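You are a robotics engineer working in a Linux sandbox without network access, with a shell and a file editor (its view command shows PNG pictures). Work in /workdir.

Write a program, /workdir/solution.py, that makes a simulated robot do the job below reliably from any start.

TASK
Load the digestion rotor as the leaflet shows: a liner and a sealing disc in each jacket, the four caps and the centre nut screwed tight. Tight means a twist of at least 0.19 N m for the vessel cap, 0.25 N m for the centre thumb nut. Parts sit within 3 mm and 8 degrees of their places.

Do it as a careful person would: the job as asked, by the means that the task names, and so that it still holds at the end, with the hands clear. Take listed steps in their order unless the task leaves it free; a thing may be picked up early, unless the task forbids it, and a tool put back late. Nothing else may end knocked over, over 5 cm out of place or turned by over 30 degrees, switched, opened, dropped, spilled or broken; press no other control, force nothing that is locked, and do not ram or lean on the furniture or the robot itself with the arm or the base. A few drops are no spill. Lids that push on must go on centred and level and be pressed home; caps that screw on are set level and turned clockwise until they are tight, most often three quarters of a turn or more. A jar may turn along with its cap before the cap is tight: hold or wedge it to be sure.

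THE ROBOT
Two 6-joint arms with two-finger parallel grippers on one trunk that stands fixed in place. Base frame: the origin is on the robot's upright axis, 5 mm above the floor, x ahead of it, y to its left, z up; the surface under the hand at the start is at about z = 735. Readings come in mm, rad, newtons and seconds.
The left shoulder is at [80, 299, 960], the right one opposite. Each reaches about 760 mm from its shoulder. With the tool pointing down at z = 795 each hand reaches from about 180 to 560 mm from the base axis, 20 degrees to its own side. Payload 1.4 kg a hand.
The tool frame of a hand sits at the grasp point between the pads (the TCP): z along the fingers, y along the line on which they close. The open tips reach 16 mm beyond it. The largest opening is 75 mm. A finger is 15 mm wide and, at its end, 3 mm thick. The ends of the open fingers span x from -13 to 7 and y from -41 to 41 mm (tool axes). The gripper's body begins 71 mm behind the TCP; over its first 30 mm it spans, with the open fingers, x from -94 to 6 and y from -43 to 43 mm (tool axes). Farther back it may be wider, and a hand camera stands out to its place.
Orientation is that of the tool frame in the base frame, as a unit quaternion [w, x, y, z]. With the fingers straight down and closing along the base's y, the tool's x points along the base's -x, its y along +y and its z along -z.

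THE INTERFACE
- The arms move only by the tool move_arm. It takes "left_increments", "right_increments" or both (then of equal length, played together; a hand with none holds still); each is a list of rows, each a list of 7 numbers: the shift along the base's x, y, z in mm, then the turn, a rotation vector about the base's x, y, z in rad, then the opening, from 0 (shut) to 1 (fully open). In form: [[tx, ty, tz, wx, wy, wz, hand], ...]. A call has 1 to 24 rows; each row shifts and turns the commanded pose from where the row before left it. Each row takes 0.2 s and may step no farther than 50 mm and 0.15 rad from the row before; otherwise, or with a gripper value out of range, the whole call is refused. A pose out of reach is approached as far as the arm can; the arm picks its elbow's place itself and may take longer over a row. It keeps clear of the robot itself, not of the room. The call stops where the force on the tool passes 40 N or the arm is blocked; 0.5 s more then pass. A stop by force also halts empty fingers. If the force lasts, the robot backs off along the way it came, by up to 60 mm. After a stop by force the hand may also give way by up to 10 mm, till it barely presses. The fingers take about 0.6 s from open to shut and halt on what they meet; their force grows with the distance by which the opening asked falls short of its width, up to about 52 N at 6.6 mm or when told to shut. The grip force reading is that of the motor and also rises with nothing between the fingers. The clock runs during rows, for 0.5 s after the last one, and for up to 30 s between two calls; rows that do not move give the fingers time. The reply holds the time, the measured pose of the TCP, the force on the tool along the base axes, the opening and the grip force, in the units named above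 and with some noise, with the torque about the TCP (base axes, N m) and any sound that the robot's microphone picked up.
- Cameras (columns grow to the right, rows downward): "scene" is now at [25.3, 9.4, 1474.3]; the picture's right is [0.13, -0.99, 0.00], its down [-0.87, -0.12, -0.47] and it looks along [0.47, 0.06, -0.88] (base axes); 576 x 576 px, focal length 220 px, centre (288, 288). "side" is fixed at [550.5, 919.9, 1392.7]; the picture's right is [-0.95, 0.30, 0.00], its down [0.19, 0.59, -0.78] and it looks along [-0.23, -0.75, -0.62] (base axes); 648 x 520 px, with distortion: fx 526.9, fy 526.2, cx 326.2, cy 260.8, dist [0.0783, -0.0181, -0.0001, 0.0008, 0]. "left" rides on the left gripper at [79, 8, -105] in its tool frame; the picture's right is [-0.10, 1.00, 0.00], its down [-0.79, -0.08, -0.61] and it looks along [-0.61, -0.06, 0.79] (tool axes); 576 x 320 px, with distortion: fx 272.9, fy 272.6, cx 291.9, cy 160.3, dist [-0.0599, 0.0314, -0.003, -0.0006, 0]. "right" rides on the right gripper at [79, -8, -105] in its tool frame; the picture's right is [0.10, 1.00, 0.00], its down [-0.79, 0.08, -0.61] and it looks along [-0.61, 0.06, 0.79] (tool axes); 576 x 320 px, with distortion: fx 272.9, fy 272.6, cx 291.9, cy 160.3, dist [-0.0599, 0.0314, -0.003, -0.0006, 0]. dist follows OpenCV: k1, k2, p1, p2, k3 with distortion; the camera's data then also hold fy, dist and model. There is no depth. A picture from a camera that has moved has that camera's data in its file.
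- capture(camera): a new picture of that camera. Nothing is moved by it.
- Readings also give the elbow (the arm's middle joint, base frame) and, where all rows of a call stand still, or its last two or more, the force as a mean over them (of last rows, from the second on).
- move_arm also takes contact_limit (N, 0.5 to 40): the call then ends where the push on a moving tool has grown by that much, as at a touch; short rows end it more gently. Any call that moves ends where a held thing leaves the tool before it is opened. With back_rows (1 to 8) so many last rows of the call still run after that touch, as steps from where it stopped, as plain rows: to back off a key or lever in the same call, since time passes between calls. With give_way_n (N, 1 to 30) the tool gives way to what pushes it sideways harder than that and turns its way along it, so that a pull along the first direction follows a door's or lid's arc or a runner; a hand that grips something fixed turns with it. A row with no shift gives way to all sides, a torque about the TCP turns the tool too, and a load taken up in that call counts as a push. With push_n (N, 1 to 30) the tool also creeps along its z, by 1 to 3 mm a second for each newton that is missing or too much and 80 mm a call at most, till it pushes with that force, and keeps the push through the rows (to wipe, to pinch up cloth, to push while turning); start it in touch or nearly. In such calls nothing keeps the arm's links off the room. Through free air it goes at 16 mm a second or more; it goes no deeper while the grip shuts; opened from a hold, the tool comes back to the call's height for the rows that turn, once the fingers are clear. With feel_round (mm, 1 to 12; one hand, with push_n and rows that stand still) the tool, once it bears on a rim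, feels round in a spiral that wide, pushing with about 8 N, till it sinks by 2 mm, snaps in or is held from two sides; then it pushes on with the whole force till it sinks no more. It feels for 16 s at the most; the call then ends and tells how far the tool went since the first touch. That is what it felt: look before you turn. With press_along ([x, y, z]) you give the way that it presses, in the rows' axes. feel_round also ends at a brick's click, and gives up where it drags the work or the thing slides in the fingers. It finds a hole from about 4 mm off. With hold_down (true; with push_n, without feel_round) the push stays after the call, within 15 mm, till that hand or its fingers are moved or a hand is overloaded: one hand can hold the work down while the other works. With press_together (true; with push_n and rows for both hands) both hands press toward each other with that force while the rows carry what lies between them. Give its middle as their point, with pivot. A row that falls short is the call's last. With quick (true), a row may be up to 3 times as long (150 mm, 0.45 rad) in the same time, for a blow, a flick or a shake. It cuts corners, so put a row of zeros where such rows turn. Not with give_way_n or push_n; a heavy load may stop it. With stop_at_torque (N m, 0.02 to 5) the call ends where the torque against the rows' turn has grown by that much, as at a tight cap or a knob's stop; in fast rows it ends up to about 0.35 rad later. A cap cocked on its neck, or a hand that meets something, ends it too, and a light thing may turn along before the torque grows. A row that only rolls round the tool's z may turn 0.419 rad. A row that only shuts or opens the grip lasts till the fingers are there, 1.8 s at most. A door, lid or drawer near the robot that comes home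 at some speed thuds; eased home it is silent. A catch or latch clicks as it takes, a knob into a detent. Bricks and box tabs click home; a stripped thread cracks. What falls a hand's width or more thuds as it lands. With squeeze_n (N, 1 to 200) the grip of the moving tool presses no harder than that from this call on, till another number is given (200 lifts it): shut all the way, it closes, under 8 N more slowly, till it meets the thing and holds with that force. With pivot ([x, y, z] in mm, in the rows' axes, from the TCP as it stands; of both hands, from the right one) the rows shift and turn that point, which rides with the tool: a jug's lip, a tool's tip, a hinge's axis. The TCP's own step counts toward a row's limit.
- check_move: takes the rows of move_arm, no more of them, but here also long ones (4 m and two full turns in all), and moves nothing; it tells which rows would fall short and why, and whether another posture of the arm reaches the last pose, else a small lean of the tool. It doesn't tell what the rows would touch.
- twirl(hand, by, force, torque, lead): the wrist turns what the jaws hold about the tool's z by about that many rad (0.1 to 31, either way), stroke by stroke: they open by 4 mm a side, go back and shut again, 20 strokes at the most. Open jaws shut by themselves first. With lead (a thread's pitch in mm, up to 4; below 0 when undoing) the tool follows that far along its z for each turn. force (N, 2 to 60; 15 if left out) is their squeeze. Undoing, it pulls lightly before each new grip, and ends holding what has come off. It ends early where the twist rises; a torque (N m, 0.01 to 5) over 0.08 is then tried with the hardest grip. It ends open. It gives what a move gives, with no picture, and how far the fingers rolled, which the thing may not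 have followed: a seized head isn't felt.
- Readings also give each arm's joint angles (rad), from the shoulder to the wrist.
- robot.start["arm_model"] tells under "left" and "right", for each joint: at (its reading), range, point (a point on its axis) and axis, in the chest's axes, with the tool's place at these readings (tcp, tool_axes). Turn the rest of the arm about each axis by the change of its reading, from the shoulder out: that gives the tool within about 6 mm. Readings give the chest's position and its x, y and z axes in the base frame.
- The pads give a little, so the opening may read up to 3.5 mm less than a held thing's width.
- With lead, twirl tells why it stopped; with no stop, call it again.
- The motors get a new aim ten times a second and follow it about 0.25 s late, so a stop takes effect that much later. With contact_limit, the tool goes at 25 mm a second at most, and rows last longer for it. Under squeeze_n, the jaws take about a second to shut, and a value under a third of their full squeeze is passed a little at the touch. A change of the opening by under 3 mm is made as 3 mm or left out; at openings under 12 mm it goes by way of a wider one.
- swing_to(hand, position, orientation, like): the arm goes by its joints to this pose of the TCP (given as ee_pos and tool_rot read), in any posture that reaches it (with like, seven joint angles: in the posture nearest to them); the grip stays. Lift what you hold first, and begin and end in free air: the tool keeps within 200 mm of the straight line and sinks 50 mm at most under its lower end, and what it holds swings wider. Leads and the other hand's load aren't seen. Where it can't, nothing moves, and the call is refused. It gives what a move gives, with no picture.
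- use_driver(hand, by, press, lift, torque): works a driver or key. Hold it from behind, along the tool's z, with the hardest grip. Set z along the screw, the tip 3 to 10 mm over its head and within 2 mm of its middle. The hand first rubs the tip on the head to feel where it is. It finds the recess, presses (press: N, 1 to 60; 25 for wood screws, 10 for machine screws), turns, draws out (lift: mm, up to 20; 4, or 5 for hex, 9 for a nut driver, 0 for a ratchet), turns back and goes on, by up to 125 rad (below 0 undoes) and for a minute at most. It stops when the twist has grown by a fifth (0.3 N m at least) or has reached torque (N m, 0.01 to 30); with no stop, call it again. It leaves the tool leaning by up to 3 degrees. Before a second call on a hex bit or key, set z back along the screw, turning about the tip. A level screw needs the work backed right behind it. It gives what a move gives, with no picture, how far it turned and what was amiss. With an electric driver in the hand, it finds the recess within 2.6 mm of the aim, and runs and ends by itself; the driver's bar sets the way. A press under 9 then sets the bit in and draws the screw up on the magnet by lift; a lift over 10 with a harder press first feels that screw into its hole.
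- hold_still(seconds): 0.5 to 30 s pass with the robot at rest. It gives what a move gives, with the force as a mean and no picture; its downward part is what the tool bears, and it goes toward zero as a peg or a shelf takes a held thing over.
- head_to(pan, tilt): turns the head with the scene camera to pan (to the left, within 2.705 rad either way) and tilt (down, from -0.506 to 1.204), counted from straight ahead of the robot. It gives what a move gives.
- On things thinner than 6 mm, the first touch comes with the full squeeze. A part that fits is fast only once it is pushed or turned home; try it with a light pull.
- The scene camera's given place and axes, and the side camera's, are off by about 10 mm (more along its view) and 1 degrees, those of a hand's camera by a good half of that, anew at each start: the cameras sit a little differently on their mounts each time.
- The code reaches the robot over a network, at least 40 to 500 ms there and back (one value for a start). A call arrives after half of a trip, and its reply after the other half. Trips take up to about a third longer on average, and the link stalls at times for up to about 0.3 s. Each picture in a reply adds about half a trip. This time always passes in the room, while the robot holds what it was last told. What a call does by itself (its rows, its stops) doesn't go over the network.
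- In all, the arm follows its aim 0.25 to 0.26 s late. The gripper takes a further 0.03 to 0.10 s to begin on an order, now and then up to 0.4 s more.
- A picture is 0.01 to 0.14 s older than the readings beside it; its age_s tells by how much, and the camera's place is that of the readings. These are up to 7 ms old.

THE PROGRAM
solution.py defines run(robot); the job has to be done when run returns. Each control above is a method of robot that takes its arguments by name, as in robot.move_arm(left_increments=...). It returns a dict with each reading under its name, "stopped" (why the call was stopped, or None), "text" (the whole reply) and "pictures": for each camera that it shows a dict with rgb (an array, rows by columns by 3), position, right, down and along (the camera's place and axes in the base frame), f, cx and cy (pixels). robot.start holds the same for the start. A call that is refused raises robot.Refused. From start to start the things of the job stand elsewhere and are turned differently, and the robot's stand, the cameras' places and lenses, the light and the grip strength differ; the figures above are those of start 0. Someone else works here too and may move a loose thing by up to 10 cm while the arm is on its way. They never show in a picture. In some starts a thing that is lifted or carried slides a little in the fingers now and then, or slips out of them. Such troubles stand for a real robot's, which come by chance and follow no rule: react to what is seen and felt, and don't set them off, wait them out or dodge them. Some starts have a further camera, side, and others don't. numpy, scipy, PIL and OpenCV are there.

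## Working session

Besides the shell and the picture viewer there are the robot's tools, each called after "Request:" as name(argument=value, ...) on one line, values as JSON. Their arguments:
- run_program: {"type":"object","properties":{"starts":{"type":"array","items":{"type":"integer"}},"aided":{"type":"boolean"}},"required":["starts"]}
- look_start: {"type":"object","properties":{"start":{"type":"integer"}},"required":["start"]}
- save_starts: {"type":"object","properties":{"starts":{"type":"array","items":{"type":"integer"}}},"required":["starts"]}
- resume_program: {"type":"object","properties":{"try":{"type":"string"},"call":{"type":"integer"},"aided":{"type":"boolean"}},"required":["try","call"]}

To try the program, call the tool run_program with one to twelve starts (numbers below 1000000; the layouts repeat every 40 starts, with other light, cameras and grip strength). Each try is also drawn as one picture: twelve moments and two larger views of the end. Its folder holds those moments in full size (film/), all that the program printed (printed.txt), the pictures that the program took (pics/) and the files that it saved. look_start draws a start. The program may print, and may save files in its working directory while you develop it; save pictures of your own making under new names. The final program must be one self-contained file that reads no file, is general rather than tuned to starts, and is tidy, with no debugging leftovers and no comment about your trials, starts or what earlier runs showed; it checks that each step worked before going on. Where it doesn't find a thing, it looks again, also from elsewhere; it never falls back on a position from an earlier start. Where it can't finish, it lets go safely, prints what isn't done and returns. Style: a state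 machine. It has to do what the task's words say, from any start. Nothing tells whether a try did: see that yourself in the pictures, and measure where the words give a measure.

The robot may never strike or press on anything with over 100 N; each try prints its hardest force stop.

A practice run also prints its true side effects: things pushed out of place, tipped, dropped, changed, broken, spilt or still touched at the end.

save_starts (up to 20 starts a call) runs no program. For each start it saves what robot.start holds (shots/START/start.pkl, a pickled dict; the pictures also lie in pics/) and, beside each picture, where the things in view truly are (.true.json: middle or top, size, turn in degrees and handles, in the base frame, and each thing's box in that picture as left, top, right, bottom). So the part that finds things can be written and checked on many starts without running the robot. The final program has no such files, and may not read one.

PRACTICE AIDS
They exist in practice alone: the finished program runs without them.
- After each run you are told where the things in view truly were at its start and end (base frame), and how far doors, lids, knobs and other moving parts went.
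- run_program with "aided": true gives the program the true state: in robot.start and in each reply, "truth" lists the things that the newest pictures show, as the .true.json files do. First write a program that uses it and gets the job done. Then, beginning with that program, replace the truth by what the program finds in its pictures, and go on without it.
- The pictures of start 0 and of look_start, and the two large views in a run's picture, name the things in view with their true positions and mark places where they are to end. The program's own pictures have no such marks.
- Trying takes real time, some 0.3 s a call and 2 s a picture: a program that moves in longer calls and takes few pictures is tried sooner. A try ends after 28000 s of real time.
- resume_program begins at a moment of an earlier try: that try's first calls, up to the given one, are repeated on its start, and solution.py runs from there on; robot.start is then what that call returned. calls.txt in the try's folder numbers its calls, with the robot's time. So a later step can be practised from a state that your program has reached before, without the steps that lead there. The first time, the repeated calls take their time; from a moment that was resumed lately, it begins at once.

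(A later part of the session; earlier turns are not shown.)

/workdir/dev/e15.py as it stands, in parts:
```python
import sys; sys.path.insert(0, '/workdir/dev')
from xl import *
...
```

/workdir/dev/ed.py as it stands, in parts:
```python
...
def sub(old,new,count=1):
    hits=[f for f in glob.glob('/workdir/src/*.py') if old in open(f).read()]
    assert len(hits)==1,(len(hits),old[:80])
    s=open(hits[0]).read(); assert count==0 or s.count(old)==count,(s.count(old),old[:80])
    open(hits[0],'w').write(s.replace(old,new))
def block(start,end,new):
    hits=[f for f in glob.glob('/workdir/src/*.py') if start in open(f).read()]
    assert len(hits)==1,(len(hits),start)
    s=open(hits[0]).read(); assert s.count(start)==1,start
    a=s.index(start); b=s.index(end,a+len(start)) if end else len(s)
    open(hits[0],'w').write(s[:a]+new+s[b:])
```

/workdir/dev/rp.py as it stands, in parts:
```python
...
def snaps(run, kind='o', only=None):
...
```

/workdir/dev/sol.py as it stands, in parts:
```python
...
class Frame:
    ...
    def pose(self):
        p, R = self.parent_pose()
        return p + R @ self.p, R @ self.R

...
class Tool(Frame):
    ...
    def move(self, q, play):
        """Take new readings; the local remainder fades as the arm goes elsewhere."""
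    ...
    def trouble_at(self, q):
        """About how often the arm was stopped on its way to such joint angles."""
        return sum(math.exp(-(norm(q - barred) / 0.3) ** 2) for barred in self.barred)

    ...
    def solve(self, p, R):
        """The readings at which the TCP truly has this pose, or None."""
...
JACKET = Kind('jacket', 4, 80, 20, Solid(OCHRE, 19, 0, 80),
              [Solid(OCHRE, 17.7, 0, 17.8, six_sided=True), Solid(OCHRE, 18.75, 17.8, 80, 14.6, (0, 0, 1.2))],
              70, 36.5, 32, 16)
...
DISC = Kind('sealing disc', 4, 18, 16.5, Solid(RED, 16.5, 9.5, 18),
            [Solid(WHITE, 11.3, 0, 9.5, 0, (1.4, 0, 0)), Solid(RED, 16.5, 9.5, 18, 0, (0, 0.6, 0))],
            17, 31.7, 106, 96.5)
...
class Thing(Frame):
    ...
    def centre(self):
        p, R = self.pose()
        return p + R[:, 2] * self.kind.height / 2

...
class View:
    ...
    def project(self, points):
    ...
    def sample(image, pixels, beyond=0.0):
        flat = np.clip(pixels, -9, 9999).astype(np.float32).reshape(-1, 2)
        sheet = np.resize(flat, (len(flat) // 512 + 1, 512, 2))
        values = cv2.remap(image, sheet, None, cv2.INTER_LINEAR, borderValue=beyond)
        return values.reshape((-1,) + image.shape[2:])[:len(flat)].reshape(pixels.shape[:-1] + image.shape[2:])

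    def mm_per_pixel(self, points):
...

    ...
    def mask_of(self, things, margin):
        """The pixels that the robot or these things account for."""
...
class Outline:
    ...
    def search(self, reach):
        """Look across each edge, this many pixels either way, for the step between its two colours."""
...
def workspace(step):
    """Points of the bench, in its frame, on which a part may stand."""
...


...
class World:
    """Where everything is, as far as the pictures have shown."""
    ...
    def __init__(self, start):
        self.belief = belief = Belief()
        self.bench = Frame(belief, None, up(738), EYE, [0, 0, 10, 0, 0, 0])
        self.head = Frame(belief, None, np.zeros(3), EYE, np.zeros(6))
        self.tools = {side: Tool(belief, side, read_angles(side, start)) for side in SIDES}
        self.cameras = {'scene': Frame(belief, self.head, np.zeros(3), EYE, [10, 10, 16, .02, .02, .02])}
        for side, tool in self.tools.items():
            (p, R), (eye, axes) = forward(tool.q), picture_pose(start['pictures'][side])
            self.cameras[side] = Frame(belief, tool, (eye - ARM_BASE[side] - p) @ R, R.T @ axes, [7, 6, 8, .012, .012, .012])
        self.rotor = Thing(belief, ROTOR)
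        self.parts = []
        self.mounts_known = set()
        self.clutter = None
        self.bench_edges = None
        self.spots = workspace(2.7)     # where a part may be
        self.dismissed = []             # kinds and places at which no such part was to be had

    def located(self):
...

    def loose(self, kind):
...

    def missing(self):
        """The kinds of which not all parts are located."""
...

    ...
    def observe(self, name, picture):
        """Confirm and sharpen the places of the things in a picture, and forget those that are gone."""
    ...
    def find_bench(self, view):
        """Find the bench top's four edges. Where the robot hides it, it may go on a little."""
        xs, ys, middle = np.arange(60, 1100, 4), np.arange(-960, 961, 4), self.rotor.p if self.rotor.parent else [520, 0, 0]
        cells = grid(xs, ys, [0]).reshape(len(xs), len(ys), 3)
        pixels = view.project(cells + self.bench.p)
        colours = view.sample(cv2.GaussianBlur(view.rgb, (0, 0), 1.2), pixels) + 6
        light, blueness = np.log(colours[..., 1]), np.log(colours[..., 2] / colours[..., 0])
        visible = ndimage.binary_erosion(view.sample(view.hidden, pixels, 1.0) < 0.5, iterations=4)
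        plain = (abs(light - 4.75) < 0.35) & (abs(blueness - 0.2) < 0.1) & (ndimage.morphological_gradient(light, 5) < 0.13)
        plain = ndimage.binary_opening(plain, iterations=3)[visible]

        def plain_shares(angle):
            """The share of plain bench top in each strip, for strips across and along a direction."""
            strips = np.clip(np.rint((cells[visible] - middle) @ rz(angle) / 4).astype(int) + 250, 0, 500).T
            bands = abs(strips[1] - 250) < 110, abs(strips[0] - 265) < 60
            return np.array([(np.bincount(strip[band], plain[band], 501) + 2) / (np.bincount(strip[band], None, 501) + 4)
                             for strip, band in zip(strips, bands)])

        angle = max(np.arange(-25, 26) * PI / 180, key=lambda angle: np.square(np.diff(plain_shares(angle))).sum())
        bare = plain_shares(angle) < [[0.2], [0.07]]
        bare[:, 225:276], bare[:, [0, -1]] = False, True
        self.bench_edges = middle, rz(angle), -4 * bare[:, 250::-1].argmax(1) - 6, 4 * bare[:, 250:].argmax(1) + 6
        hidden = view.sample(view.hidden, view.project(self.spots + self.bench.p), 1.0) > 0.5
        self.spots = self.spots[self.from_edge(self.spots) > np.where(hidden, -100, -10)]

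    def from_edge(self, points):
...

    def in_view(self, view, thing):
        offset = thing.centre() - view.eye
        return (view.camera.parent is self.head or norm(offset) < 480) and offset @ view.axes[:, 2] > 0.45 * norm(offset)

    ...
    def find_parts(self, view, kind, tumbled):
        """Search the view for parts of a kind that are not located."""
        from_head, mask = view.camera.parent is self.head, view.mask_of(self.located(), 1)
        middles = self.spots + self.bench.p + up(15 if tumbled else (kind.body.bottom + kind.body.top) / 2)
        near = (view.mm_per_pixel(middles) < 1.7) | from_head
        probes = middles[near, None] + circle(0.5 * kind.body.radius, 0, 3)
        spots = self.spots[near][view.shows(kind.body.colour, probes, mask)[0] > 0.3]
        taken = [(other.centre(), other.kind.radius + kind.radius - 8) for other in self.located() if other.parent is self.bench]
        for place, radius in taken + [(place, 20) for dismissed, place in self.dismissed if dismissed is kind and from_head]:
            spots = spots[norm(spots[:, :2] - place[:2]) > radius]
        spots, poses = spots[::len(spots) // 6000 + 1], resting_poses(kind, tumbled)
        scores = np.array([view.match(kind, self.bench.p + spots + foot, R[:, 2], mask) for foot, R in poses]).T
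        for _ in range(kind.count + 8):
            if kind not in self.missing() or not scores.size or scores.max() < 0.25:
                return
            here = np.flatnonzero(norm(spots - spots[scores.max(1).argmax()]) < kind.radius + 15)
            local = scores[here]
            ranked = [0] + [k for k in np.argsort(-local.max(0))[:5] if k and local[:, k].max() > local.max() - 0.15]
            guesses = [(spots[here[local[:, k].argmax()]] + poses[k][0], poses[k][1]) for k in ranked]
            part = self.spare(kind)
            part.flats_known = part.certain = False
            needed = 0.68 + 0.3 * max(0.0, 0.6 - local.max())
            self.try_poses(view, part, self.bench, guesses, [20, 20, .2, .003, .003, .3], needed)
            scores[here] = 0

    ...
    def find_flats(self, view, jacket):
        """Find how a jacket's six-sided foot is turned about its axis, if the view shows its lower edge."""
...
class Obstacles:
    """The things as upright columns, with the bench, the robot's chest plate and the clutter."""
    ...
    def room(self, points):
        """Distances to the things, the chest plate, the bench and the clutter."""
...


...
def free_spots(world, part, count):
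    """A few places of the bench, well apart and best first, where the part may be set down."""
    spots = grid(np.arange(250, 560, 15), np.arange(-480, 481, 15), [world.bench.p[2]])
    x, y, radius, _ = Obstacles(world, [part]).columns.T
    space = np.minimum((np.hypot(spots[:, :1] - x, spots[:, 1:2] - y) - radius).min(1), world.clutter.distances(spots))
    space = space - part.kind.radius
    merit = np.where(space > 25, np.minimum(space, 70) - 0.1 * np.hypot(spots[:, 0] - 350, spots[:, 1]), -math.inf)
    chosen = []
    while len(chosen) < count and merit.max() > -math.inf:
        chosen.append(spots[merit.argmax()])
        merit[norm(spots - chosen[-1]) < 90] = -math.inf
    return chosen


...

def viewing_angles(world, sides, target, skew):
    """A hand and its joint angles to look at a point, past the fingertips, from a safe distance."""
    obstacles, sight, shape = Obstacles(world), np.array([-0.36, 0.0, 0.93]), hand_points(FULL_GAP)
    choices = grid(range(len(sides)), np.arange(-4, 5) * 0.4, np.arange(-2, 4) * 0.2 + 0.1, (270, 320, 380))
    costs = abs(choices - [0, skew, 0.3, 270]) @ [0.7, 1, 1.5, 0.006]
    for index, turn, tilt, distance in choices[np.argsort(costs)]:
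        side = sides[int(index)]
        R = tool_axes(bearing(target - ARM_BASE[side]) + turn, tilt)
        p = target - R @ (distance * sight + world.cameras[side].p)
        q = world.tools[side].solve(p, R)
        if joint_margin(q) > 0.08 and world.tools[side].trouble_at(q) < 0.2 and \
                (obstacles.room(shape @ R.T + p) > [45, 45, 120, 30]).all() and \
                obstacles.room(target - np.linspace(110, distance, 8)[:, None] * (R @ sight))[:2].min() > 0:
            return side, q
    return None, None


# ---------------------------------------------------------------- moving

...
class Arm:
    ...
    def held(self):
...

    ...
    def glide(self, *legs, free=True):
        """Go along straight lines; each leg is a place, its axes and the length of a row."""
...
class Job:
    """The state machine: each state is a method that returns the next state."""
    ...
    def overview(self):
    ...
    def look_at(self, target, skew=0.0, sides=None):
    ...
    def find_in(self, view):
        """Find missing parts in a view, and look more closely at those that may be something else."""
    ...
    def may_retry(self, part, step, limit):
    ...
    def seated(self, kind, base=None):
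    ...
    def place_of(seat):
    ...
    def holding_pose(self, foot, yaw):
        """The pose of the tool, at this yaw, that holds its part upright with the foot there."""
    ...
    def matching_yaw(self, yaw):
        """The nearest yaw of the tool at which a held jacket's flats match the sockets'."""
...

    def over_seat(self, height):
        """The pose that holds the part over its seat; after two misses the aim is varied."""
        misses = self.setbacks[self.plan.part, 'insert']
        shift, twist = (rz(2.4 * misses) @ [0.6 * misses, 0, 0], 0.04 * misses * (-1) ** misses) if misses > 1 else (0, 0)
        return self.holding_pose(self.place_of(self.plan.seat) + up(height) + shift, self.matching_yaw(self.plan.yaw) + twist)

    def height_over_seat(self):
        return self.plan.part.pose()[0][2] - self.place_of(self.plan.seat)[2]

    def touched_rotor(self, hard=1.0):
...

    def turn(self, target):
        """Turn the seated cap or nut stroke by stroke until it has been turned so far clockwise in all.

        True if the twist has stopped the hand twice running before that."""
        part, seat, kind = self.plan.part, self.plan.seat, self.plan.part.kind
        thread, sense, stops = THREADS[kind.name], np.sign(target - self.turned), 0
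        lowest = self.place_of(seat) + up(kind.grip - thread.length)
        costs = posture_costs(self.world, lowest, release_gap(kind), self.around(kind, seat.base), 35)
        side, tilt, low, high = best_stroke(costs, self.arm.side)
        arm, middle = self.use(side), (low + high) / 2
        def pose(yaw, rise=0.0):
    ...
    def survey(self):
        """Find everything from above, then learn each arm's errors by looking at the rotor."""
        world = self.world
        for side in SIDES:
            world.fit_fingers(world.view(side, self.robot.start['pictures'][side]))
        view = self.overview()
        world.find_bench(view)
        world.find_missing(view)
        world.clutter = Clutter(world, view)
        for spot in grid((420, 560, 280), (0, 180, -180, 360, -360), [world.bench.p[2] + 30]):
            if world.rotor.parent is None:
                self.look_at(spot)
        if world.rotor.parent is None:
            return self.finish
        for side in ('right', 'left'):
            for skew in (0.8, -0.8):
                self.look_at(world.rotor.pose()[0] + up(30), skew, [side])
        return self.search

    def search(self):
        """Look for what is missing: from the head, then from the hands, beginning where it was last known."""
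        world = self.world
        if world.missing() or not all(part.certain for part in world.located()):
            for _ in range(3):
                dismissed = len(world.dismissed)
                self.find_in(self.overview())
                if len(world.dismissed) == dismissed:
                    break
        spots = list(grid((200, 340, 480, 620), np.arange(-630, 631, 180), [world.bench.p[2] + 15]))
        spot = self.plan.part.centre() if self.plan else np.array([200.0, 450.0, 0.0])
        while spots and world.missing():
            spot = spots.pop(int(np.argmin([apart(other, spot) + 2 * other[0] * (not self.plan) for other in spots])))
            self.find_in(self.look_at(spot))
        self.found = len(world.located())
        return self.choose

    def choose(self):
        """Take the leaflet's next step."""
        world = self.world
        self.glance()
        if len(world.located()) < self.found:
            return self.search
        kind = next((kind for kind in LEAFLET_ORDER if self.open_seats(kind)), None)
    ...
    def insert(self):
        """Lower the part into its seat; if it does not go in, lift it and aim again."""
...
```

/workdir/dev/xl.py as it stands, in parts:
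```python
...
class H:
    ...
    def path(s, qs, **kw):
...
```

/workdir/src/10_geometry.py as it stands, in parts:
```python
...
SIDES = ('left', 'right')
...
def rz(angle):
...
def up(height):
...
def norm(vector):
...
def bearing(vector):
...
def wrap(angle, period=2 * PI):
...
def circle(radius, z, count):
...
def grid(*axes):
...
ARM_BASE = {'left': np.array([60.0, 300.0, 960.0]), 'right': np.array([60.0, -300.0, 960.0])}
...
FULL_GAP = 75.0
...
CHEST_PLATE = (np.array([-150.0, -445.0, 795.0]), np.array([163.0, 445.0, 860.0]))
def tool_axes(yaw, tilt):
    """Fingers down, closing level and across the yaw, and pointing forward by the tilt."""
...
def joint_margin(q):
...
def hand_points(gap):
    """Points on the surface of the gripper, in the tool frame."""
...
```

```bash
cd /workdir; sed -n 300,560p src/80_job.py; cat build.sh; cat dev/ed.py
```

```text
    def choose(self):
        """Take the leaflet's next step."""
        world = self.world
        self.glance()
        if len(world.located()) < self.found:
            return self.search
        kind = next((kind for kind in LEAFLET_ORDER if self.open_seats(kind)), None)
        parts = [part for part in world.loose(kind) if len(self.failures(part)) < 10]
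        parts = [part for part in parts if part.p[2] > 14 and part.upright()] or parts
        upright = [part for part in parts if part.upright()]
        plans = [self.make_plan(upright, self.open_seats(kind))] if upright else []
        if all(plan.cost > DRAG_COST for plan in plans):
            plans += [plan_righting(world, part) for part in parts if part not in upright]
        if all(plan.cost > DRAG_COST for plan in plans):
            plans += [plan_dragging(world, part) for part in parts if part.p[2] < 50 and self.setbacks[part, 'drag'] < 8]
        plans = [plan for plan in plans if plan.cost < math.inf]
        if not plans:
            world.dismissed.clear()
            return self.search if kind and self.may_retry(None, 'search', 2) else self.finish
        self.plan = plan = min(plans, key=lambda plan: plan.cost)
        if plan.dragging is not None:
            return self.drag
        return self.inspect if kind is JACKET and plan.seat and not plan.part.flats_known else self.approach

    def drag(self):
        """Set the shut fingertips on the part and draw it along the bench."""
        plan, part, (offset, R) = self.plan, self.plan.part, self.plan.dragging
        arm = self.use(plan.side)
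        self.setbacks[part, 'drag'] += 1
        arm.gap, step = DRAG_GAP, (plan.spot - top_of(part)) / 5
        arm.reach(top_of(part) + offset + up(25), R)
        part.loosen([2, 2, 0, 0, 0, 0])
        arm.look()
        if part.parent is None or arm.off_by(top_of(part) + offset + up(25), R, GRIP_POINT) > 15:
            return self.choose
        start = top_of(part) + offset
        arm.settle(start + up(9), R, GRIP_POINT, 2)
        arm.glide((start - up(9), R, 4), free=False)
        for count in range(1, 6):
            arm.glide((start + count * step - up(9), R, 4), free=False)
            part.put(self.world.bench, part.p + step / 2, part.R, [6, 6, .2, .003, .003, .1])
            view = arm.look()
            if part.seen_in is not view or apart(arm.tool.pose()[0], top_of(part) + offset) > 6:
                break
        part.flats_known = False
        arm.rise(HOVER)
        arm.look()
        return self.choose

    def inspect(self):
        """See how the jacket's foot is turned, and plan the grasp accordingly."""
        jacket = self.plan.part
        for skew in (0, 0.9, -0.9):
            if jacket.parent and not jacket.flats_known:
                view = self.look_at(jacket.pose()[0] + up(20), skew, [self.plan.side])
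                if view and jacket.seen_in is view:
                    self.world.find_flats(view, jacket)
        jacket.flats_known = True
        if jacket.parent:
            self.plan = self.make_plan([jacket], self.open_seats(JACKET))
        return self.approach if jacket.parent and self.plan.cost < math.inf else self.choose

    def approach(self):
        """Bring the open hand over the part and look at it closely."""
        plan, part = self.plan, self.plan.part
        arm = self.use(plan.side)
        expected, R = grip_place(part), tool_axes(plan.yaw, plan.tilt)
        arm.gap = pick_gap(part.kind)
        arm.reach(expected + up(HOVER) - R @ GRIP_POINT, R)
        part.loosen([2, 2, 0, 0, 0, 0])
        view = arm.look()
        if part.seen_in is view and self.world.find_ends(view, part):
            return self.choose if self.may_retry(part, 'ends', 8) else self.abandon()
        if part.seen_in is view and apart(grip_place(part), expected) < 12:
            return self.grasp
        self.failed.append(plan)
        if part.seen_in is not view:
            self.dismiss(part)
            self.world.find_missing(view)
        return self.choose

    def grasp(self):
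        """Lower the fingers round the part, shut them, check the width between them, and lift."""
        arm, part, kind = self.arm, self.plan.part, self.plan.part.kind
        expected, R = grip_place(part), tool_axes(self.plan.yaw, self.plan.tilt)
        arm.glide((expected + up(24) - R @ GRIP_POINT, R, 10), (expected - R @ GRIP_POINT, R, 6))
        view = arm.look()
        part.parent = self.world.bench      # from so low down, something else may hide it
        if arm.off_by(grip_place(part) - R @ GRIP_POINT, R, GRIP_POINT) > 10:
            return self.abandon()
        if kind is JACKET and part.seen_in is view:
            self.world.find_flats(view, part)
        arm.settle(grip_place(part) - R @ GRIP_POINT, R, GRIP_POINT, 1.8)
        arm.grip(0)
        if abs(arm.tool.gap - kind.width) > 4:
            arm.grip(pick_gap(kind))
            return self.abandon()
        p, axes = part.pose_in(arm.tool)
        p[1] -= (p + axes[:, 2] * kind.grip)[1]
        part.put(arm.tool, p, axes, [1, .4, 1, .012, .015, .02], GRIP_POINT)
        arm.rise(40)
        self.setbacks[part, 'insert'] = self.setbacks[part, 'align'] = 0
        return self.carry if self.plan.seat else self.set_down

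    def set_down(self):
        """Put the held part on a free spot, to take it again in a better way."""
        world, arm, part, laying = self.world, self.arm, self.arm.held(), self.plan.laying
        spots = ([] if self.plan.spot is None else [self.plan.spot]) + free_spots(world, part, 12)
        self.plan = self.plan._replace(seat=None)
        for spot in spots:
            yaw = self.best_holding_yaw(spot, Obstacles(world), HOVER)
            if yaw is not None or laying is not None:
                break
        else:
            spot, laying = part.centre(), arm.tool.pose()[1]

        def pose(height):
            place = np.r_[spot[:2], world.bench.p[2] + height]
            if laying is None:
                return self.holding_pose(place, yaw)
            points = carried_points(part) @ laying.T
            return place - np.r_[points[:, :2].mean(0), points[:, 2].min()], laying

        arm.reach(*pose(30))
        arm.look()
        arm.glide((*pose(8), 10), (*pose(-2), 3), free=False)
        p, R = part.pose_in(world.bench)
        arm.grip(pick_gap(part.kind))
        if laying is None:
            p, R = p * [1, 1, 0], rz(bearing(R[:, 0]))
        part.put(world.bench, p, R, [3, 3, .2, .003, .003, .1])
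        arm.rise(HOVER)
        arm.look()
        return self.choose

    def carry(self):
        arm, seat, kind = self.arm, self.plan.seat, self.plan.part.kind
        rise = kind.entry - kind.seat + 22
        yaw = self.best_holding_yaw(self.place_of(seat), self.around(kind, seat.base), rise)
        if yaw is None:
            return self.set_down
        self.plan = self.plan._replace(yaw=yaw)
        arm.reach(*self.over_seat(rise))
        return self.align

    def align(self):
        """Look at the held part and its seat together, and bring the one just over the other."""
        arm, part = self.arm, self.plan.part
        height = part.kind.entry - part.kind.seat + 5
        for count in range(4):
            view = arm.look()
            if part.seen_in is not view and not self.world.find_held(view, part):
                return self.abandon()
            if arm.off_by(*self.over_seat(self.height_over_seat()), np.array([0, 0, -100])) > 20:
                return self.carry if self.may_retry(part, 'align', 8) else self.abandon()
            if count and arm.off_by(*self.over_seat(height), part.p) < 1.3:
                break
            arm.settle(*self.over_seat(height), part.p, 1.3)
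        return self.insert

    def insert(self):
        """Lower the part into its seat; if it does not go in, lift it and aim again."""
        arm, part = self.arm, self.plan.part
        entry = part.kind.entry - part.kind.seat
        arm.glide((*self.over_seat(max(-4, entry - 11)), 2.5), free=False)
        if entry > 8 and self.height_over_seat() < entry - 4.5:
            arm.glide((*self.over_seat(-3), 6), free=False)
        self.touched_rotor()
        if self.height_over_seat() < min(0.6 * entry, 7):
            return self.release
        arm.rise(entry + 9 - self.height_over_seat(), 6)
        return self.align if self.may_retry(part, 'insert', 6) else self.abandon()

    def release(self):
        arm, part = self.arm, self.plan.part
        arm.grip(part.kind.width + 3.5)
        arm.grip(release_gap(part.kind))
        part.put(self.world.bench, *part.pose_in(self.world.bench), [2, 2, 2, .05, .05, .05])
        arm.rise(30)
        return self.check

    def check(self):
        """See that the part sits in its seat; a cap or the nut may stand a little proud until its thread catches."""
        threaded = self.plan.part.kind.name in THREADS
        allowed, self.turned = 3.4 if threaded else 2.4, 0.0
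        misfit = self.misfit(self.plan.seat.foot, allowed)
        if misfit is None or misfit >= allowed:
            return self.take_back(lost=misfit is None)
        return self.screw if threaded else self.choose

    def screw(self):
        """Turn a cap or the nut until it is tight, and see that it has gone down its thread."""
        thread = THREADS[self.plan.part.kind.name]
        stopped = self.turn(thread.angle + 20)
        allowed = 5.0 if self.turned > thread.angle - 2 else 2.4
        misfit = self.misfit(self.plan.seat.foot - up(thread.length), allowed)
        if misfit is None:
            return self.take_back(lost=True)
        if not stopped or misfit >= allowed:
            return self.unscrew
        self.tight.add(self.plan.part)
        return self.choose

    def unscrew(self):
        """Undo a cap or nut that has jammed or not caught, to set it on afresh."""
        self.turned = min(self.turned, THREADS[self.plan.part.kind.name].angle)
        return self.finish if self.turn(-3) else self.take_back()

    def recover(self):
        """After a move has ended early, back away and find out how things stand."""
        arm, plan, part = self.arm, self.plan, self.arm.held()
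        self.touched_rotor(5)
        if part and not arm.empty():
            arm.rise(40)
            return self.carry if plan.seat and self.may_retry(part, 'align', 8) else self.abandon()
        if part:
            part.put(None, *part.pose(), np.zeros(6))
        arm.grip(min(FULL_GAP, max(arm.gap, release_gap(plan.part.kind) if plan else 0)))
        if part and plan.seat and apart(part.p, self.place_of(plan.seat)) < 8:
            arm.rise(15)
            return self.check
        arm.rise(40)
        if plan and plan.part in self.slack():
            return self.screw
        self.failed += [plan] if plan and not part else []
        return self.choose

    def finish(self):
        """Put down what is held and take the hands away."""
        if self.arm.held():
            self.set_down()
        for arm in self.arms.values():
            arm.park()
        return self.report

    def report(self):
        undone = ['%d x %s not in place' % (kind.count - len(self.seated(kind)), kind.name)
                  for kind in LEAFLET_ORDER if len(self.seated(kind)) < kind.count]
        undone += ['a %s not tight' % part.kind.name for part in self.slack()]
        print('Not done: ' + ', '.join(undone) if undone else 'The rotor is loaded; the caps and the nut are tight.')


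def run(robot):
    Job(robot).run()
#!/bin/bash
# [T=dev/test file] ./build.sh [UNTIL expr] [RESUME tuple]
cd /workdir
cat src/*.py > dev/sol.py
( echo "import os; os.environ['OMP_NUM_THREADS']='1'; os.environ['OPENBLAS_NUM_THREADS']='1'"; cat dev/sol.py dev/dbg.py $T; echo "UNTIL='''${1:-False}'''"; echo "RESUME=${2:-None}"; echo "SNAP=True"; cat dev/hook.py ) > solution.py
[ -z "$T" ] && cp solution.py dev/hooked.py
true
import glob
def sub(old,new,count=1):
    hits=[f for f in glob.glob('/workdir/src/*.py') if old in open(f).read()]
    assert len(hits)==1,(len(hits),old[:80])
    s=open(hits[0]).read(); assert count==0 or s.count(old)==count,(s.count(old),old[:80])
    open(hits[0],'w').write(s.replace(old,new))
def block(start,end,new):
    hits=[f for f in glob.glob('/workdir/src/*.py') if start in open(f).read()]
    assert len(hits)==1,(len(hits),start)
    s=open(hits[0]).read(); assert s.count(start)==1,start
    a=s.index(start); b=s.index(end,a+len(start)) if end else len(s)
    open(hits[0],'w').write(s[:a]+new+s[b:])
```

```bash
cd /workdir; cat dev/y10.py; cat dev/rp.py; cat dev/hook.py; ls tries | tail -12; df -h . | tail -1
```

```text
import sys,re,glob
for f in sorted(glob.glob('/workdir/runs/%s/out.txt'%sys.argv[1])):
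    L=open(f).read().split('\n'); out=[]; tr=rel=None
    for i,l in enumerate(L):
        w=l.split()
        if w[:1]==['truth']: tr=w[-4:]
        if w[:1]==['REL']: rel=w[2:]
        if w[:1]==['FLATS']: out.append('F%s%s'%(w[1][0],w[3] if len(w)>3 else ''))
        if l.startswith('==') and 'jacket' in l:
            if w[4]=='inspect': out.append('\n  ')
            if w[4]=='insert' and tr: out.append('[y%d e%s t%s]'%(float(tr[0])%60,tr[1],tr[3]))
            if w[4]=='release': out.append('OK#%s'%w[1][1:])
    print(f.split('/')[-2],*out)
import os; os.environ['OMP_NUM_THREADS']='1'; os.environ['OPENBLAS_NUM_THREADS']='1'
import hooked as S, pickle, io, sys, glob
from hooked import *
from PIL import Image
def snaps(run, kind='o', only=None):
    folder=glob.glob('/workdir/runs/'+run)[0]
    class U(pickle.Unpickler):
        def persistent_load(s,k):
            if k=='robot': return None
            if k=='view': return 'old view'
            if k=='clutter':
                c=Clutter.__new__(Clutter); c.field=np.load(folder+'/clutter.npy',mmap_mode='r'); return c
            if k.startswith('kind:'): return next(x for x in LEAFLET_ORDER+(ROTOR,) if x.name==k[5:])
            return getattr(S,k[6:])
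    with open(folder+'/snaps.pkl','rb') as f:
        while True:
            try: n,b=pickle.load(f)
            except EOFError: return
            if n[0] in kind and (only is None or int(n[1:]) in only):
                j,e=U(io.BytesIO(b)).load()
                if j.world.clutter: j.world.clutter.bench=j.world.bench
                yield int(n[1:]),j,e
def save(ims,cols,f='/workdir/v/a.png'):
    h=max(i.shape[0] for i in ims); w=max(i.shape[1] for i in ims)
    ims=[np.pad(i,((0,h-i.shape[0]),(0,w-i.shape[1]),(0,0))) for i in ims]
    while len(ims)%cols: ims.append(0*ims[0])
    Image.fromarray(np.vstack([np.hstack(ims[i:i+cols]) for i in range(0,len(ims),cols)])).save(f)
def crop(W,v,t,sc=5,size=(90,150),gamma=.7):
    im=overlay(S,W,v,sc); c=v.project(t.centre())
    if v.camera.parent is not W.head: c=np.array([v.width,v.height])-1-c
    im=np.pad(im,((500,500),(500,500),(0,0))); x,y=(c*sc).astype(int)+500
    return (255*(im[y-size[1]*sc//2:y+size[1]*sc//2,x-size[0]*sc//2:x+size[0]*sc//2]/255)**gamma).astype(np.uint8)


# ================= development hooks (not part of the final program)
import sys, os, time, pickle, traceback, types
np.set_printoptions(precision=1, suppress=True, linewidth=220)
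_G = types.SimpleNamespace(**globals())
class Spy:
    def __init__(s, r, n=0): s.r, s.start, s.Refused, s.n, s.t, s.truth, s.job = r, r.start, r.Refused, n, 0, None, None
    def __getattr__(s, name):
        def call(**kw):
            s.n += 1; d = getattr(s.r, name)(**kw); s.t = d.get('time_s', s.t)
            if name == 'capture': s.truth = d.get('truth')
            else:
                k = 'left' if 'left_increments' in kw else 'right'; rows = kw.get(k + '_increments', [])
                a = s.job.arms[k]; q = read_angles(k, d)
                with open('moves.pkl', 'ab') as f: pickle.dump((s.n, s.t, k, kw, {x: d[x] for x in d if x.startswith(k) or x == 'stopped'}, a.aim, q), f)
                print('     #%d %s %s n%d t%.0f' % (s.n, name[:4], k[0], len(rows), s.t), 'p', np.array(d[k + '_ee_pos']), 'e', forward(q)[0] - forward(a.aim)[0], np.rint((q - a.aim) * 1e3).astype(int), 'F', np.rint(d[k + '_force']).astype(int), 'Tz', d[k + '_wrist_torque'][2], 'gap', d[k + '_finger_gap'], *['%s=%s' % i for i in kw.items() if 'incr' not in i[0]])
                for ln in d['text'].split('\n'):
                    if not ln.startswith(('time_s', 'left_', 'right_', 'chest', 'head', 'left joints', 'right joints')): print('   |', ln[:260])
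            return d
        return call
def _short(t): return t.kind.name.split()[-1][0]
_fails = []
def _hook(spy):
    conf, fm = World.confirm, World.find_missing
    def confirm(W, v, t):
        r = conf(W, v, t)
        if r is False: _fails.append(t)
        return r
    def find_missing(W, v):
        before = W.located(); t0 = time.process_time(); fm(W, v)
        print('      found', *['%s%s s%.2f lean%.0f' % (t.kind.name, t.p.round(), t.support, np.degrees(lean(t.R))) for t in W.located() if t not in before], 'missing', [k.name for k in W.missing()], 'cpu%.1f' % (time.process_time() - t0))
        cv2.imwrite('v%04d.jpg' % spy.n, overlay(_G, W, v, 1.5)[..., ::-1])
    World.confirm, World.find_missing = confirm, find_missing
    fs, ff, fh = World.find_seated, World.find_flats, World.find_held
    def find_seated(W, v, t, base, foot, R):
        r = fs(W, v, t, base, foot, R); print('      SEATED', t.kind.name.split()[-1], r, *(t.p - foot).round(1), 'lean %.1f' % np.degrees(lean(t.R)), 'sup %.2f' % t.support)
        cv2.imwrite('v%04d.jpg' % spy.n, overlay(_G, W, v, 1.5)[..., ::-1]); return r
    def find_flats(W, v, t):
        ff(W, v, t); c = [u for u in spy.truth or [] if u['name'] == 'pressure jacket' and norm(u['centre'] - t.centre()) < 30]
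        print('      FLATS', t.flats_known, '%.2f' % v.mm_per_pixel(t.centre()), *['%.1f' % wrap(u['yaw'] - np.degrees(bearing(t.pose()[1][:, 0])), 60) for u in c])
    def find_held(W, v, t):
        r = fh(W, v, t); print('      FINDHELD', r, t.support); return r
    World.find_seated, World.find_flats, World.find_held = find_seated, find_flats, find_held
    tn, fe = Job.turn, World.find_ends
    def turn(j, target):
        r = tn(j, target); print('turned %.2f of %.2f' % (j.turned, target), r); return r
    def find_ends(W, v, t):
        r = fe(W, v, t)
        if r: print('      FLIPPED')
        return r
    Job.turn, World.find_ends = turn, find_ends
    obs = World.observe
    def observe(W, name, picture, *a, **k):
        t0 = time.process_time()
        if SNAP: _save(spy, 'o%04d' % spy.n, (name, picture, a, k, spy.truth))
        before = W.located(); _fails.clear(); v = obs(W, name, picture, *a, **k)
        print('   #%d look %s cpu%.1f' % (spy.n, name, time.process_time() - t0), 'bench %.1f' % W.bench.p[2], 'rotor', W.rotor.p[:2], '%.3f' % bearing(W.rotor.R[:, 0]),
              *['%s%d' % (_short(t), 100 * t.support) for t in W.located() if t.seen_in is v], *['!%s%s' % (_short(t), t.p[:2].round()) for t in _fails], *['GONE %s' % _short(t) for t in before if not t.parent])
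        for t in W.parts:
            if isinstance(t.parent, Tool): print('      held', t.p + t.R[:, 2] * t.kind.grip - GRIP_POINT, 'lean %.1f' % np.degrees(lean(t.pose()[1])), 'sup %.2f' % t.support)
        part = spy.job.plan and spy.job.plan.part
        if spy.truth and part and part.parent:
            c = [t for t in spy.truth if NAMES.get(t['name']) == part.kind.name and norm(t['centre'] - part.centre()) < 30]
            if c: print('      truth', c[0]['centre'], c[0]['centre'] - part.centre(), 'yaw', c[0]['yaw'], '%.1f' % wrap(c[0]['yaw'] - np.degrees(bearing(part.pose()[1][:, 0])), 60), 'tilt', c[0]['tilt'])
            seat = spy.job.plan.seat
            if c and seat and isinstance(part.parent, Tool):
                ref = [u['centre'] - b.centre() for b in spy.job.seated(JACKET) for u in spy.truth if u['name'] == 'pressure jacket' and norm(u['centre'] - b.centre()) < 25 and seat.base in (b, W.rotor)]
                if ref: print('      REL', part.kind.name.split()[-1], *((c[0]['centre'] - part.centre() - np.mean(ref, 0)) @ rz(spy.job.plan.yaw)).round(1), '%.1f' % spy.job.plan.tilt)
        cv2.imwrite('v%04d.jpg' % spy.n, overlay(_G, W, v, 1.5)[..., ::-1])
        return v
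    World.observe = observe
def _save(spy, name, extra):
    class P(pickle.Pickler):
        def persistent_id(s, o):
            if o is spy: return 'robot'
            if isinstance(o, View): return 'view'
            if isinstance(o, Clutter):
                if not hasattr(o, 'saved'): o.saved = True; np.save('clutter.npy', o.field.astype(np.int16))
                return 'clutter'
            if isinstance(o, Kind): return 'kind:' + o.name
            if isinstance(o, type) and globals().get(o.__name__) is o and o.__module__ == __name__: return 'class:' + o.__name__
    with open('snaps.pkl', 'ab') as f:
        import io; b = io.BytesIO(); j = spy.job
        pass
        P(b).dump((j, extra)); pickle.dump((name, b.getvalue()), f)
def _load(folder, name, spy):
    import io
    class U(pickle.Unpickler):
        def persistent_load(s, k):
            if k == 'robot': return spy
            if k == 'view': return 'old view'
            if k == 'clutter':
                c = Clutter.__new__(Clutter); c.field = np.load(folder + '/clutter.npy').astype(float); return c
            if k.startswith('kind:'): return next(x for x in LEAFLET_ORDER + (ROTOR,) if x.name == k[5:])
            return globals()[k[6:]]
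    with open(folder + '/snaps.pkl', 'rb') as f:
        while True:
            n, b = pickle.load(f)
            if n == name: break
    j, extra = U(io.BytesIO(b)).load()
    if j.world.clutter: j.world.clutter.bench = j.world.bench
    return j, extra
class _Quit(BaseException): pass
def run(robot):
    out = sys.stdout; sys.stdout = open('out.txt', 'w', buffering=1); T0 = time.time()
    spy = Spy(robot); _hook(spy); first = None
    if RESUME:
        spy.n = RESUME[1]; job, first = _load('/workdir/runs/' + RESUME[0], 's%04d' % RESUME[1], spy)
        fresh = Job.__new__(Job)
    else: job = Job(spy)
    spy.job = job; depth = [0]; counts = {}
    def wrap_state(name):
        f = getattr(Job, name)
        def g(self):
            p = self.plan; counts[name] = counts.get(name, 0) + 1
            print('== #%d t%.0f w%.0f' % (spy.n, spy.t, time.time() - T0), name, *(() if not p or name == 'choose' else (p.part.kind.name, self.world.parts.index(p.part), p.part.pose()[0], p.side, 'cost %.1f tilt %.2f yaw %.2f' % (p.cost, p.tilt, wrap(p.yaw)), p.spot if p.spot is not None else '')))
            _save(spy, 's%04d' % spy.n, name)
            if eval(UNTIL): raise _Quit
            return f(self)
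        g.__name__ = name; setattr(Job, name, g)
    names = list(Job.__dict__); 
    for name in names[names.index('survey'):]:
        if callable(Job.__dict__[name]) and Job.__dict__[name].__code__.co_argcount == 1 : wrap_state(name)
    if first: Job.survey = getattr(Job, RESUME[2] if len(RESUME) > 2 else first)
    try: job.run()
    except _Quit: print('quit')
    except Exception: traceback.print_exc(file=sys.stdout); print(traceback.format_exc()[-400:], file=out)
    print('t%.0f w%.0f n%d' % (spy.t, time.time() - T0, spy.n), [len(job.seated(k)) for k in LEAFLET_ORDER], len(job.tight), *['%s%d' % (k[:6], v) for k, v in counts.items()], file=out)
    print('bias', [a.bias for a in job.arms.values()], 'errors', *[t.errors * 1e3 for t in job.world.tools.values()], sep='\n')
    sys.stdout = out
/dev/vda        252G   12G   71G  14% /ls: cannot access 'tries': No such file or directory
```

```bash
cd /workdir; ./build.sh; ls runs | tail -30 | tr '\n' ' '; cd dev; cat > f5.py <<'E'
from rp import *
for folder in sorted(glob.glob('/workdir/runs/'+sys.argv[1])):
    out=[]
    for n,j,e in snaps(folder.split('/')[-1],'o',range(0,330)):
        W=j.world; name,pic,a,k,truth=e
        t=j.arm.held()
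        if not t or t.kind is not JACKET or name=='scene' or not j.plan.seat: continue
        v=W.observe(name,pic)
        c=[u for u in truth or [] if u['name']=='pressure jacket' and norm(u['centre']-t.centre())<30]
        if not c or t.seen_in is not v: continue
        err=lambda: wrap(c[0]['yaw']-np.degrees(bearing(t.pose()[1][:,0])),60)
        e0=err(); t.flats_known=False; W.find_flats(v,t)
        out.append('%d:%.0f>%s'%(n,e0,'%.0f'%err() if t.flats_known else '-'))
    print(folder.split('/')[-1],*out)
E
python f5.py '027*'
```

```text
020_start22 020_start7 021_start1 021_start2 021_start7 022_start41 022_start42 022_start43 022_start44 022_start45 022_start49 022_start54 022_start61 023_start54 024_start1 025_start11 025_start17 025_start36 025_start8 026_start17 026_start36 026_start8 027_start101 027_start116 027_start54 027_start84 027_start88 027_start89 027_start91 027_start97 027_start101 38:-0>-0 42:0>2 63:1>1 66:0>-2 84:-1>-1 88:-1>- 107:-1>- 110:-1>-
027_start116 29:0>0 34:-0>2 51:2>-0 55:2>- 59:2>- 63:2>-0 82:1>1 86:1>1 88:0>- 105:0>2 108:0>0
027_start54 28:0>0 32:-0>2 34:-0>-0 51:1>1 55:1>- 57:1>- 75:-1>-1 79:0>- 96:-0>2 100:0>0 102:-0>-0
027_start84 43:1>1 47:2>-0 51:2>- 54:1>1 73:5>1 78:5>- 80:6>- 84:5>1 91:5>1 92:5>1 96:5>1 99:5>- 102:4>- 105:4>2 108:4>- 111:4>2 114:4>- 117:4>- 121:3>- 124:4>- 129:4>-0 133:4>- 135:3>-1 138:3>- 141:3>3 145:4>2 166:4>2 169:4>2 171:4>2 175:4>- 198:2>2 201:2>2 204:2>2 223:3>1 227:3>- 231:3>- 235:3>-
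027_start88 31:-1>1 36:-2>- 41:-1>- 44:-1>1 89:4>2 94:4>4 99:4>4 103:4>4 108:4>4 109:4>4 113:3>3 117:4>4 120:4>2 123:4>2 127:4>2 131:4>2 135:4>4 139:4>4 142:4>4 144:3>1 147:4>- 150:4>2 153:4>4 155:3>1 158:4>4 161:4>4 163:4>4 167:4>4 170:4>4 263:1>1 268:1>1 273:1>1 277:1>-1
027_start89 57:1>1 62:-0>2 65:-0>- 69:-0>- 90:-1>1 95:-0>- 100:-1>- 104:-1>- 124:1>1 127:2>4 130:2>4 134:2>2 169:0>-2 173:0>- 177:-0>- 179:-0>-
027_start91 26:-0>-0 30:-1>-1 48:-2>-2 53:-2>0 76:0>- 80:0>- 100:-1>- 105:-1>- 110:-1>-
027_start97 125:1>1 129:1>-1 146:-2>0 149:-1>- 154:-1>- 157:-2>- 179:0>-2 181:0>- 204:6>- 207:6>- 211:6>- 214:6>- 218:6>- 221:6>- 223:6>- 227:5>- 230:6>- 233:6>- 236:5>- 241:6>- 244:6>-
```

```bash
cd /workdir; cat > /tmp/e1.py <<'E'
import sys; sys.path.insert(0,'/workdir/dev')
from ed import *
sub("""        bare[:, 225:276], bare[:, [0, -1]] = False, True
""","""        bare[0, 210:291], bare[1, 125:376], bare[:, [0, -1]] = False, False, True
""")
sub("""        self.dismissed = []             # kinds and places at which no such part was to be had
""","""        self.dismissed = []             # kinds and places that looked like a part only from the head
        self.given_up = []              # kinds and places of what could not be taken
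""")
sub("""        for place, radius in taken + [(place, 20) for dismissed, place in self.dismissed if dismissed is kind and from_head]:
""","""        taken += [(place, 20) for other, place in self.given_up + self.dismissed * from_head if other is kind]
        for place, radius in taken:
""")
sub("""    def in_view(self, view, thing):
""","""    def plainly_shown(self, view, points):
        \"\"\"Whether the view would show a part at each of these points.\"\"\"
        pixels = view.project(points[:, None] + circle(15, 0, 6))
        return (view.sample(view.mask_of(self.located(), 1), pixels, 1.0) < 0.5).all(1) & self.near_enough(view, points)

    def near_enough(self, view, points):
        return (view.mm_per_pixel(points) < 1.7) | (view.camera.parent is self.head)

    def in_view(self, view, thing):
""")
sub("""        near = (view.mm_per_pixel(middles) < 1.7) | from_head
""","""        near = self.near_enough(view, middles)
""")
sub("""    spots = grid(np.arange(250, 560, 15), np.arange(-480, 481, 15), [world.bench.p[2]])
""","""    spots = grid(np.arange(250, 620, 15), np.arange(-480, 481, 15), [world.bench.p[2]])
    spots = spots[world.from_edge(spots) > 55 + part.kind.radius]
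""")
block("def viewing_angles(","# ---------------------------------------------------------------- moving" if False else None,'''def viewing_angles(world, sides, target, skew):
    """A hand and its joint angles to look at a point, past the fingertips, from a safe distance."""
    obstacles, sight, shape = Obstacles(world), np.array([-0.36, 0.0, 0.93]), hand_points(FULL_GAP)
    choices = grid(range(len(sides)), np.arange(-4, 5) * 0.4, np.arange(-5, 4) * 0.2 + 0.1, (270, 320, 380))
    costs = abs(choices - [0, skew, 0.3, 270]) @ [0.7, 1, 1.5, 0.006]
    for index, turn, tilt, distance in choices[np.argsort(costs)]:
        side = sides[int(index)]
        R = tool_axes(bearing(target - ARM_BASE[side]) + turn, tilt)
        p = target - R @ (distance * sight + world.cameras[side].p)
        q, line = world.tools[side].solve(p, R), target - np.linspace(110, distance, 8)[:, None] * (R @ sight)
        if joint_margin(q) > 0.08 and world.tools[side].trouble_at(q) < 0.2 and \\
                (obstacles.room(shape @ R.T + p) > [45, 45, 120, 30]).all() and (obstacles.room(line)[:2] > [0, 35]).all():
            return side, q
    return None, None


''')
block("    def search(self):\n        \"\"\"Look for what","    def choose(self):",'''    def search(self):
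        """Look for what is missing from the head, then from the hands till every spot of the bench has been seen."""
        world = self.world
        for _ in range(3):
            dismissed, view = len(world.dismissed), self.overview()
            self.find_in(view)
            if len(world.dismissed) == dismissed:
                break
        spots = 30 * np.unique(np.rint(world.spots / 30), axis=0) + world.bench.p + up(10)
        for thing in world.located():
            spots = spots[norm(spots[:, :2] - thing.centre()[:2]) > thing.kind.radius + 12]
        unlikely = 400.0 * world.plainly_shown(view, spots) + 10 * np.maximum(0, CHEST_PLATE[1][0] - spots[:, 0]) + \\
            (norm(spots[:, :2] - self.plan.part.centre()[:2]) if self.plan else spots[:, 0] - spots[:, 1] / 4)
        spots, skew = spots[np.argsort(unlikely)], (0, 0.8, -0.8)[self.setbacks[None, 'search'] % 3]
        while len(spots) and world.missing():
            view = self.look_at(spots[0], skew)
            seen = world.plainly_shown(view, spots) | (norm(spots - spots[0]) < 45) if view else np.arange(len(spots)) == 0
            spots = spots[~seen]
            self.find_in(view)
        self.found = len(world.located())
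        return self.choose

''')
sub("""                self.look_at(world.rotor.pose()[0] + up(30), skew, [side])
        return self.search
""","""                self.look_at(world.rotor.pose()[0] + up(30), skew, [side])
        return self.search
""")
sub("""            world.dismissed.clear()
            return self.search if kind and self.may_retry(None, 'search', 2) else self.finish
""","""            return self.give_up(kind) if kind and self.may_retry(None, 'search', 4) else self.finish
""")
sub("""    def turn(self, target):
""","""    def give_up(self, kind):
        \"\"\"Forget the loose parts of a kind, of which none can be taken, and search for others.\"\"\"
        world = self.world
        world.dismissed, world.given_up = [], [(kind, part.centre()) for part in world.loose(kind)]
        for part in world.loose(kind):
            part.parent = None
        self.failed.clear()
        return self.search

    def turn(self, target):
""")
block("    def over_seat(self, height):","    def height_over_seat",'''    def over_seat(self, height):
        """The pose that holds the part over its seat; after two misses the aim is varied."""
        misses = self.setbacks[self.plan.part, 'insert']
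        shift = rz(2.4 * misses) @ [0.6 * misses * (misses > 1), 0, height]
        return self.holding_pose(self.place_of(self.plan.seat) + shift, self.matching_yaw(self.plan.yaw))

''')
block("    def insert(self):","        self.touched_rotor()\n        if self.height_over_seat() < min",'''    def insert(self):
        """Lower the part into its seat, twisting a jacket till its flats match; if it does not go in, aim again."""
        arm, part = self.arm, self.plan.part
        entry = part.kind.entry - part.kind.seat
        for twist in (0, 0.05, 0.05, -0.15, -0.05, 0.1) if part.kind is JACKET else (0,):
            part.R = part.R @ rz(twist)
            arm.glide((*self.over_seat(max(-4, entry - 11)), 2.5), free=False)
            if entry > 8 and self.height_over_seat() < entry - 4.5:
                arm.glide((*self.over_seat(-3), 6), free=False)
                break
''')
E
python /tmp/e1.py; ./build.sh; cat dev/T_drag.py; cat dev/b2.py
```

```text
def _choose(self):
    W=self.world; self.glance()
    if not hasattr(self,'todo'):
        ps=[p for p in W.parts if p.parent is W.bench and p.kind in (DISC,CAP)]
        ps.sort(key=lambda p:-abs(p.p[0]-440))
        self.todo=[ps[0],ps[0],ps[1]]
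    if not self.todo: return self.finish
    p=self.todo.pop(0)
    if not p.parent: return self.choose
    self.plan=plan_dragging(W,p); print('ROLL',W.tools[self.plan.side].solve(top_of(p)+self.plan.dragging[0],self.plan.dragging[1]), self.plan.dragging[0]+self.plan.dragging[1]@FINGERTIP)
    return self.drag if self.plan.cost<math.inf else self.choose
Job.choose=_choose
from rp import *
import json
ims=[]
def one(W,v,tag):
    W.spots=workspace(2.7); W.find_bench(v)
    cells=grid(np.arange(1060,60,-6.),np.arange(960,-960,-6.),[W.bench.p[2]]).reshape(-1,320,3)
    im=v.sample(v.rgb,v.project(cells)).clip(0,255).astype(np.uint8); d=W.from_edge(cells.reshape(-1,3)).reshape(-1,320)>0
    im[d^ndimage.binary_erosion(d)]=(255,0,255); cv2.putText(im,tag,(2,12),0,.4,(255,255,0)); ims.append(im); m,a,lo,hi=W.bench_edges; print(tag,"%.0f"%np.degrees(bearing(a[:,0])),*lo,*(hi-lo),end=" | ")
if sys.argv[1]=='shots':
    for k in eval(sys.argv[2]):
        d=pickle.load(open(f'../shots/{k}/start.pkl','rb')); W=World(d); one(W,W.observe('scene',d['pictures']['scene']),str(k))
else:
  for run in sorted(sum((glob.glob('/workdir/runs/'+a) for a in sys.argv[1:]),[])):
    for n,j,e in snaps(run.split('/')[-1],'o'):
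        if e[0]=='scene': break
    W=j.world; one(W,W.observe(e[0],e[1]),run[-3:])
save(ims,4)
```

```bash
cd /workdir/dev; python b2.py '027*'; echo; cat > c1.py <<'E'
from rp import *
import time
for run in sys.argv[1:]:
    pics={}
    for n,j,e in snaps(run,'o',range(0,30)):
        pics[e[0]]=e[1]
        if len(pics)==3 and n>10: break
    W=j.world; log=[]
    def look_at(self,target,skew=0.0,sides=None):
        side,q=viewing_angles(W,sorted(SIDES,key=lambda s:s!=self.arm.side),target,skew)
        if side is None: log.append('x(%d,%d)'%tuple(target[:2])); return None
        for a in self.arms.values(): a.tool.move(a.rest,np.zeros(6))
        self.arm=self.arms[side]; self.arm.tool.move(q,np.zeros(6)); log.append('%s(%d,%d)'%(side[0],*target[:2]))
        return W.view(side,pics[side])
    def overview(self):
        for a in self.arms.values(): a.tool.move(a.rest,np.zeros(6))
        return W.view('scene',pics['scene'])
    Job.look_at=look_at; Job.overview=overview; Job.find_in=lambda s,v:None; World.missing=lambda s:[DISC]
    W.spots=workspace(2.7); W.given_up=[]; W.find_bench(j.overview()); t0=time.time(); j.search()
    print(run,'%.0fs'%(time.time()-t0),sum(l[0]!='x' for l in log),sum(l[0]=='x' for l in log),*[l for l in log if l[0]!='x'],'|',*[l for l in log if l[0]=='x'][::4])
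E
python c1.py 027_start97 027_start116 027_start54
```

```text
101 1 -1006 -598 1436 1200 | 116 12 -270 -594 692 1200 | t54 14 -274 -602 696 1204 | t84 -7 -270 -598 692 1200 | t88 -2 -274 -590 692 1200 | t89 -3 -1006 -594 1432 1196 | t91 -10 -274 -598 700 1200 | t97 8 -1006 -594 1432 1192 | 
027_start97 1s 52 6 l(180,810) l(180,750) l(180,690) l(180,630) l(180,570) l(180,510) l(180,450) r(180,360) l(270,660) r(180,270) l(240,510) r(180,210) r(180,90) r(240,240) r(180,-30) l(360,630) l(180,-120) l(360,570) l(240,60) l(180,-240) l(420,630) l(180,-360) l(510,870) l(270,-120) r(180,-480) r(330,90) r(330,30) r(450,240) r(390,-60) l(540,510) l(510,390) l(360,-330) l(450,0) l(510,180) l(570,420) r(390,-420) r(450,-240) r(510,-210) r(270,360) r(540,-270) r(120,-570) r(330,-150) r(810,-270) r(810,-330) l(630,390) l(720,750) r(870,-270) r(870,-330) r(690,0) l(780,270) r(660,-330) l(840,90) | x(690,810) x(810,510)
027_start116 1s 42 3 l(180,870) l(180,810) l(180,750) l(180,690) l(180,630) l(180,570) l(180,510) l(180,450) r(180,360) l(300,690) r(180,180) r(180,90) r(180,-30) l(330,510) l(300,270) l(210,-120) l(390,540) l(330,150) l(540,900) l(450,360) l(540,720) l(390,-90) l(600,750) l(480,120) l(450,0) l(570,450) l(660,780) l(480,-180) l(570,150) l(600,240) l(480,-240) l(240,330) l(660,390) r(540,-240) r(720,-30) r(360,60) r(810,-30) r(450,-390) l(840,480) r(660,-300) r(750,-90) l(810,150) | x(840,570)
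027_start54 1s 42 0 l(180,810) l(180,750) l(180,690) l(180,630) l(180,540) l(180,480) l(180,390) r(180,240) l(240,450) l(180,120) l(180,0) l(180,-150) l(270,180) l(180,-270) l(270,90) l(390,510) l(510,900) l(330,120) l(510,570) l(450,300) r(240,-600) r(390,-30) r(360,-180) l(570,600) l(600,480) l(540,210) l(450,-210) r(480,-330) r(540,-240) l(660,210) r(540,-300) r(630,0) r(570,-360) r(690,-120) r(720,-180) r(360,-90) r(780,-150) r(360,-450) l(720,780) l(720,180) l(840,240) r(870,-240) |
```

```bash
cd /workdir; cat > dev/T_twist.py <<'E'

_grasp=Job.grasp
def grasp(self):
    r=_grasp(self); p=self.arm.held()
    if p and p.kind is JACKET:
        a=(0.1,-0.1,0.13,-0.13)[len(self.seated(JACKET))]; p.R=p.R@rz(a); print('INJECT',a)
    return r
Job.grasp=grasp
E
T=dev/T_twist.py ./build.sh "len(self.seated(JACKET))==4 or spy.n>330"
```

```text
(no output)
```

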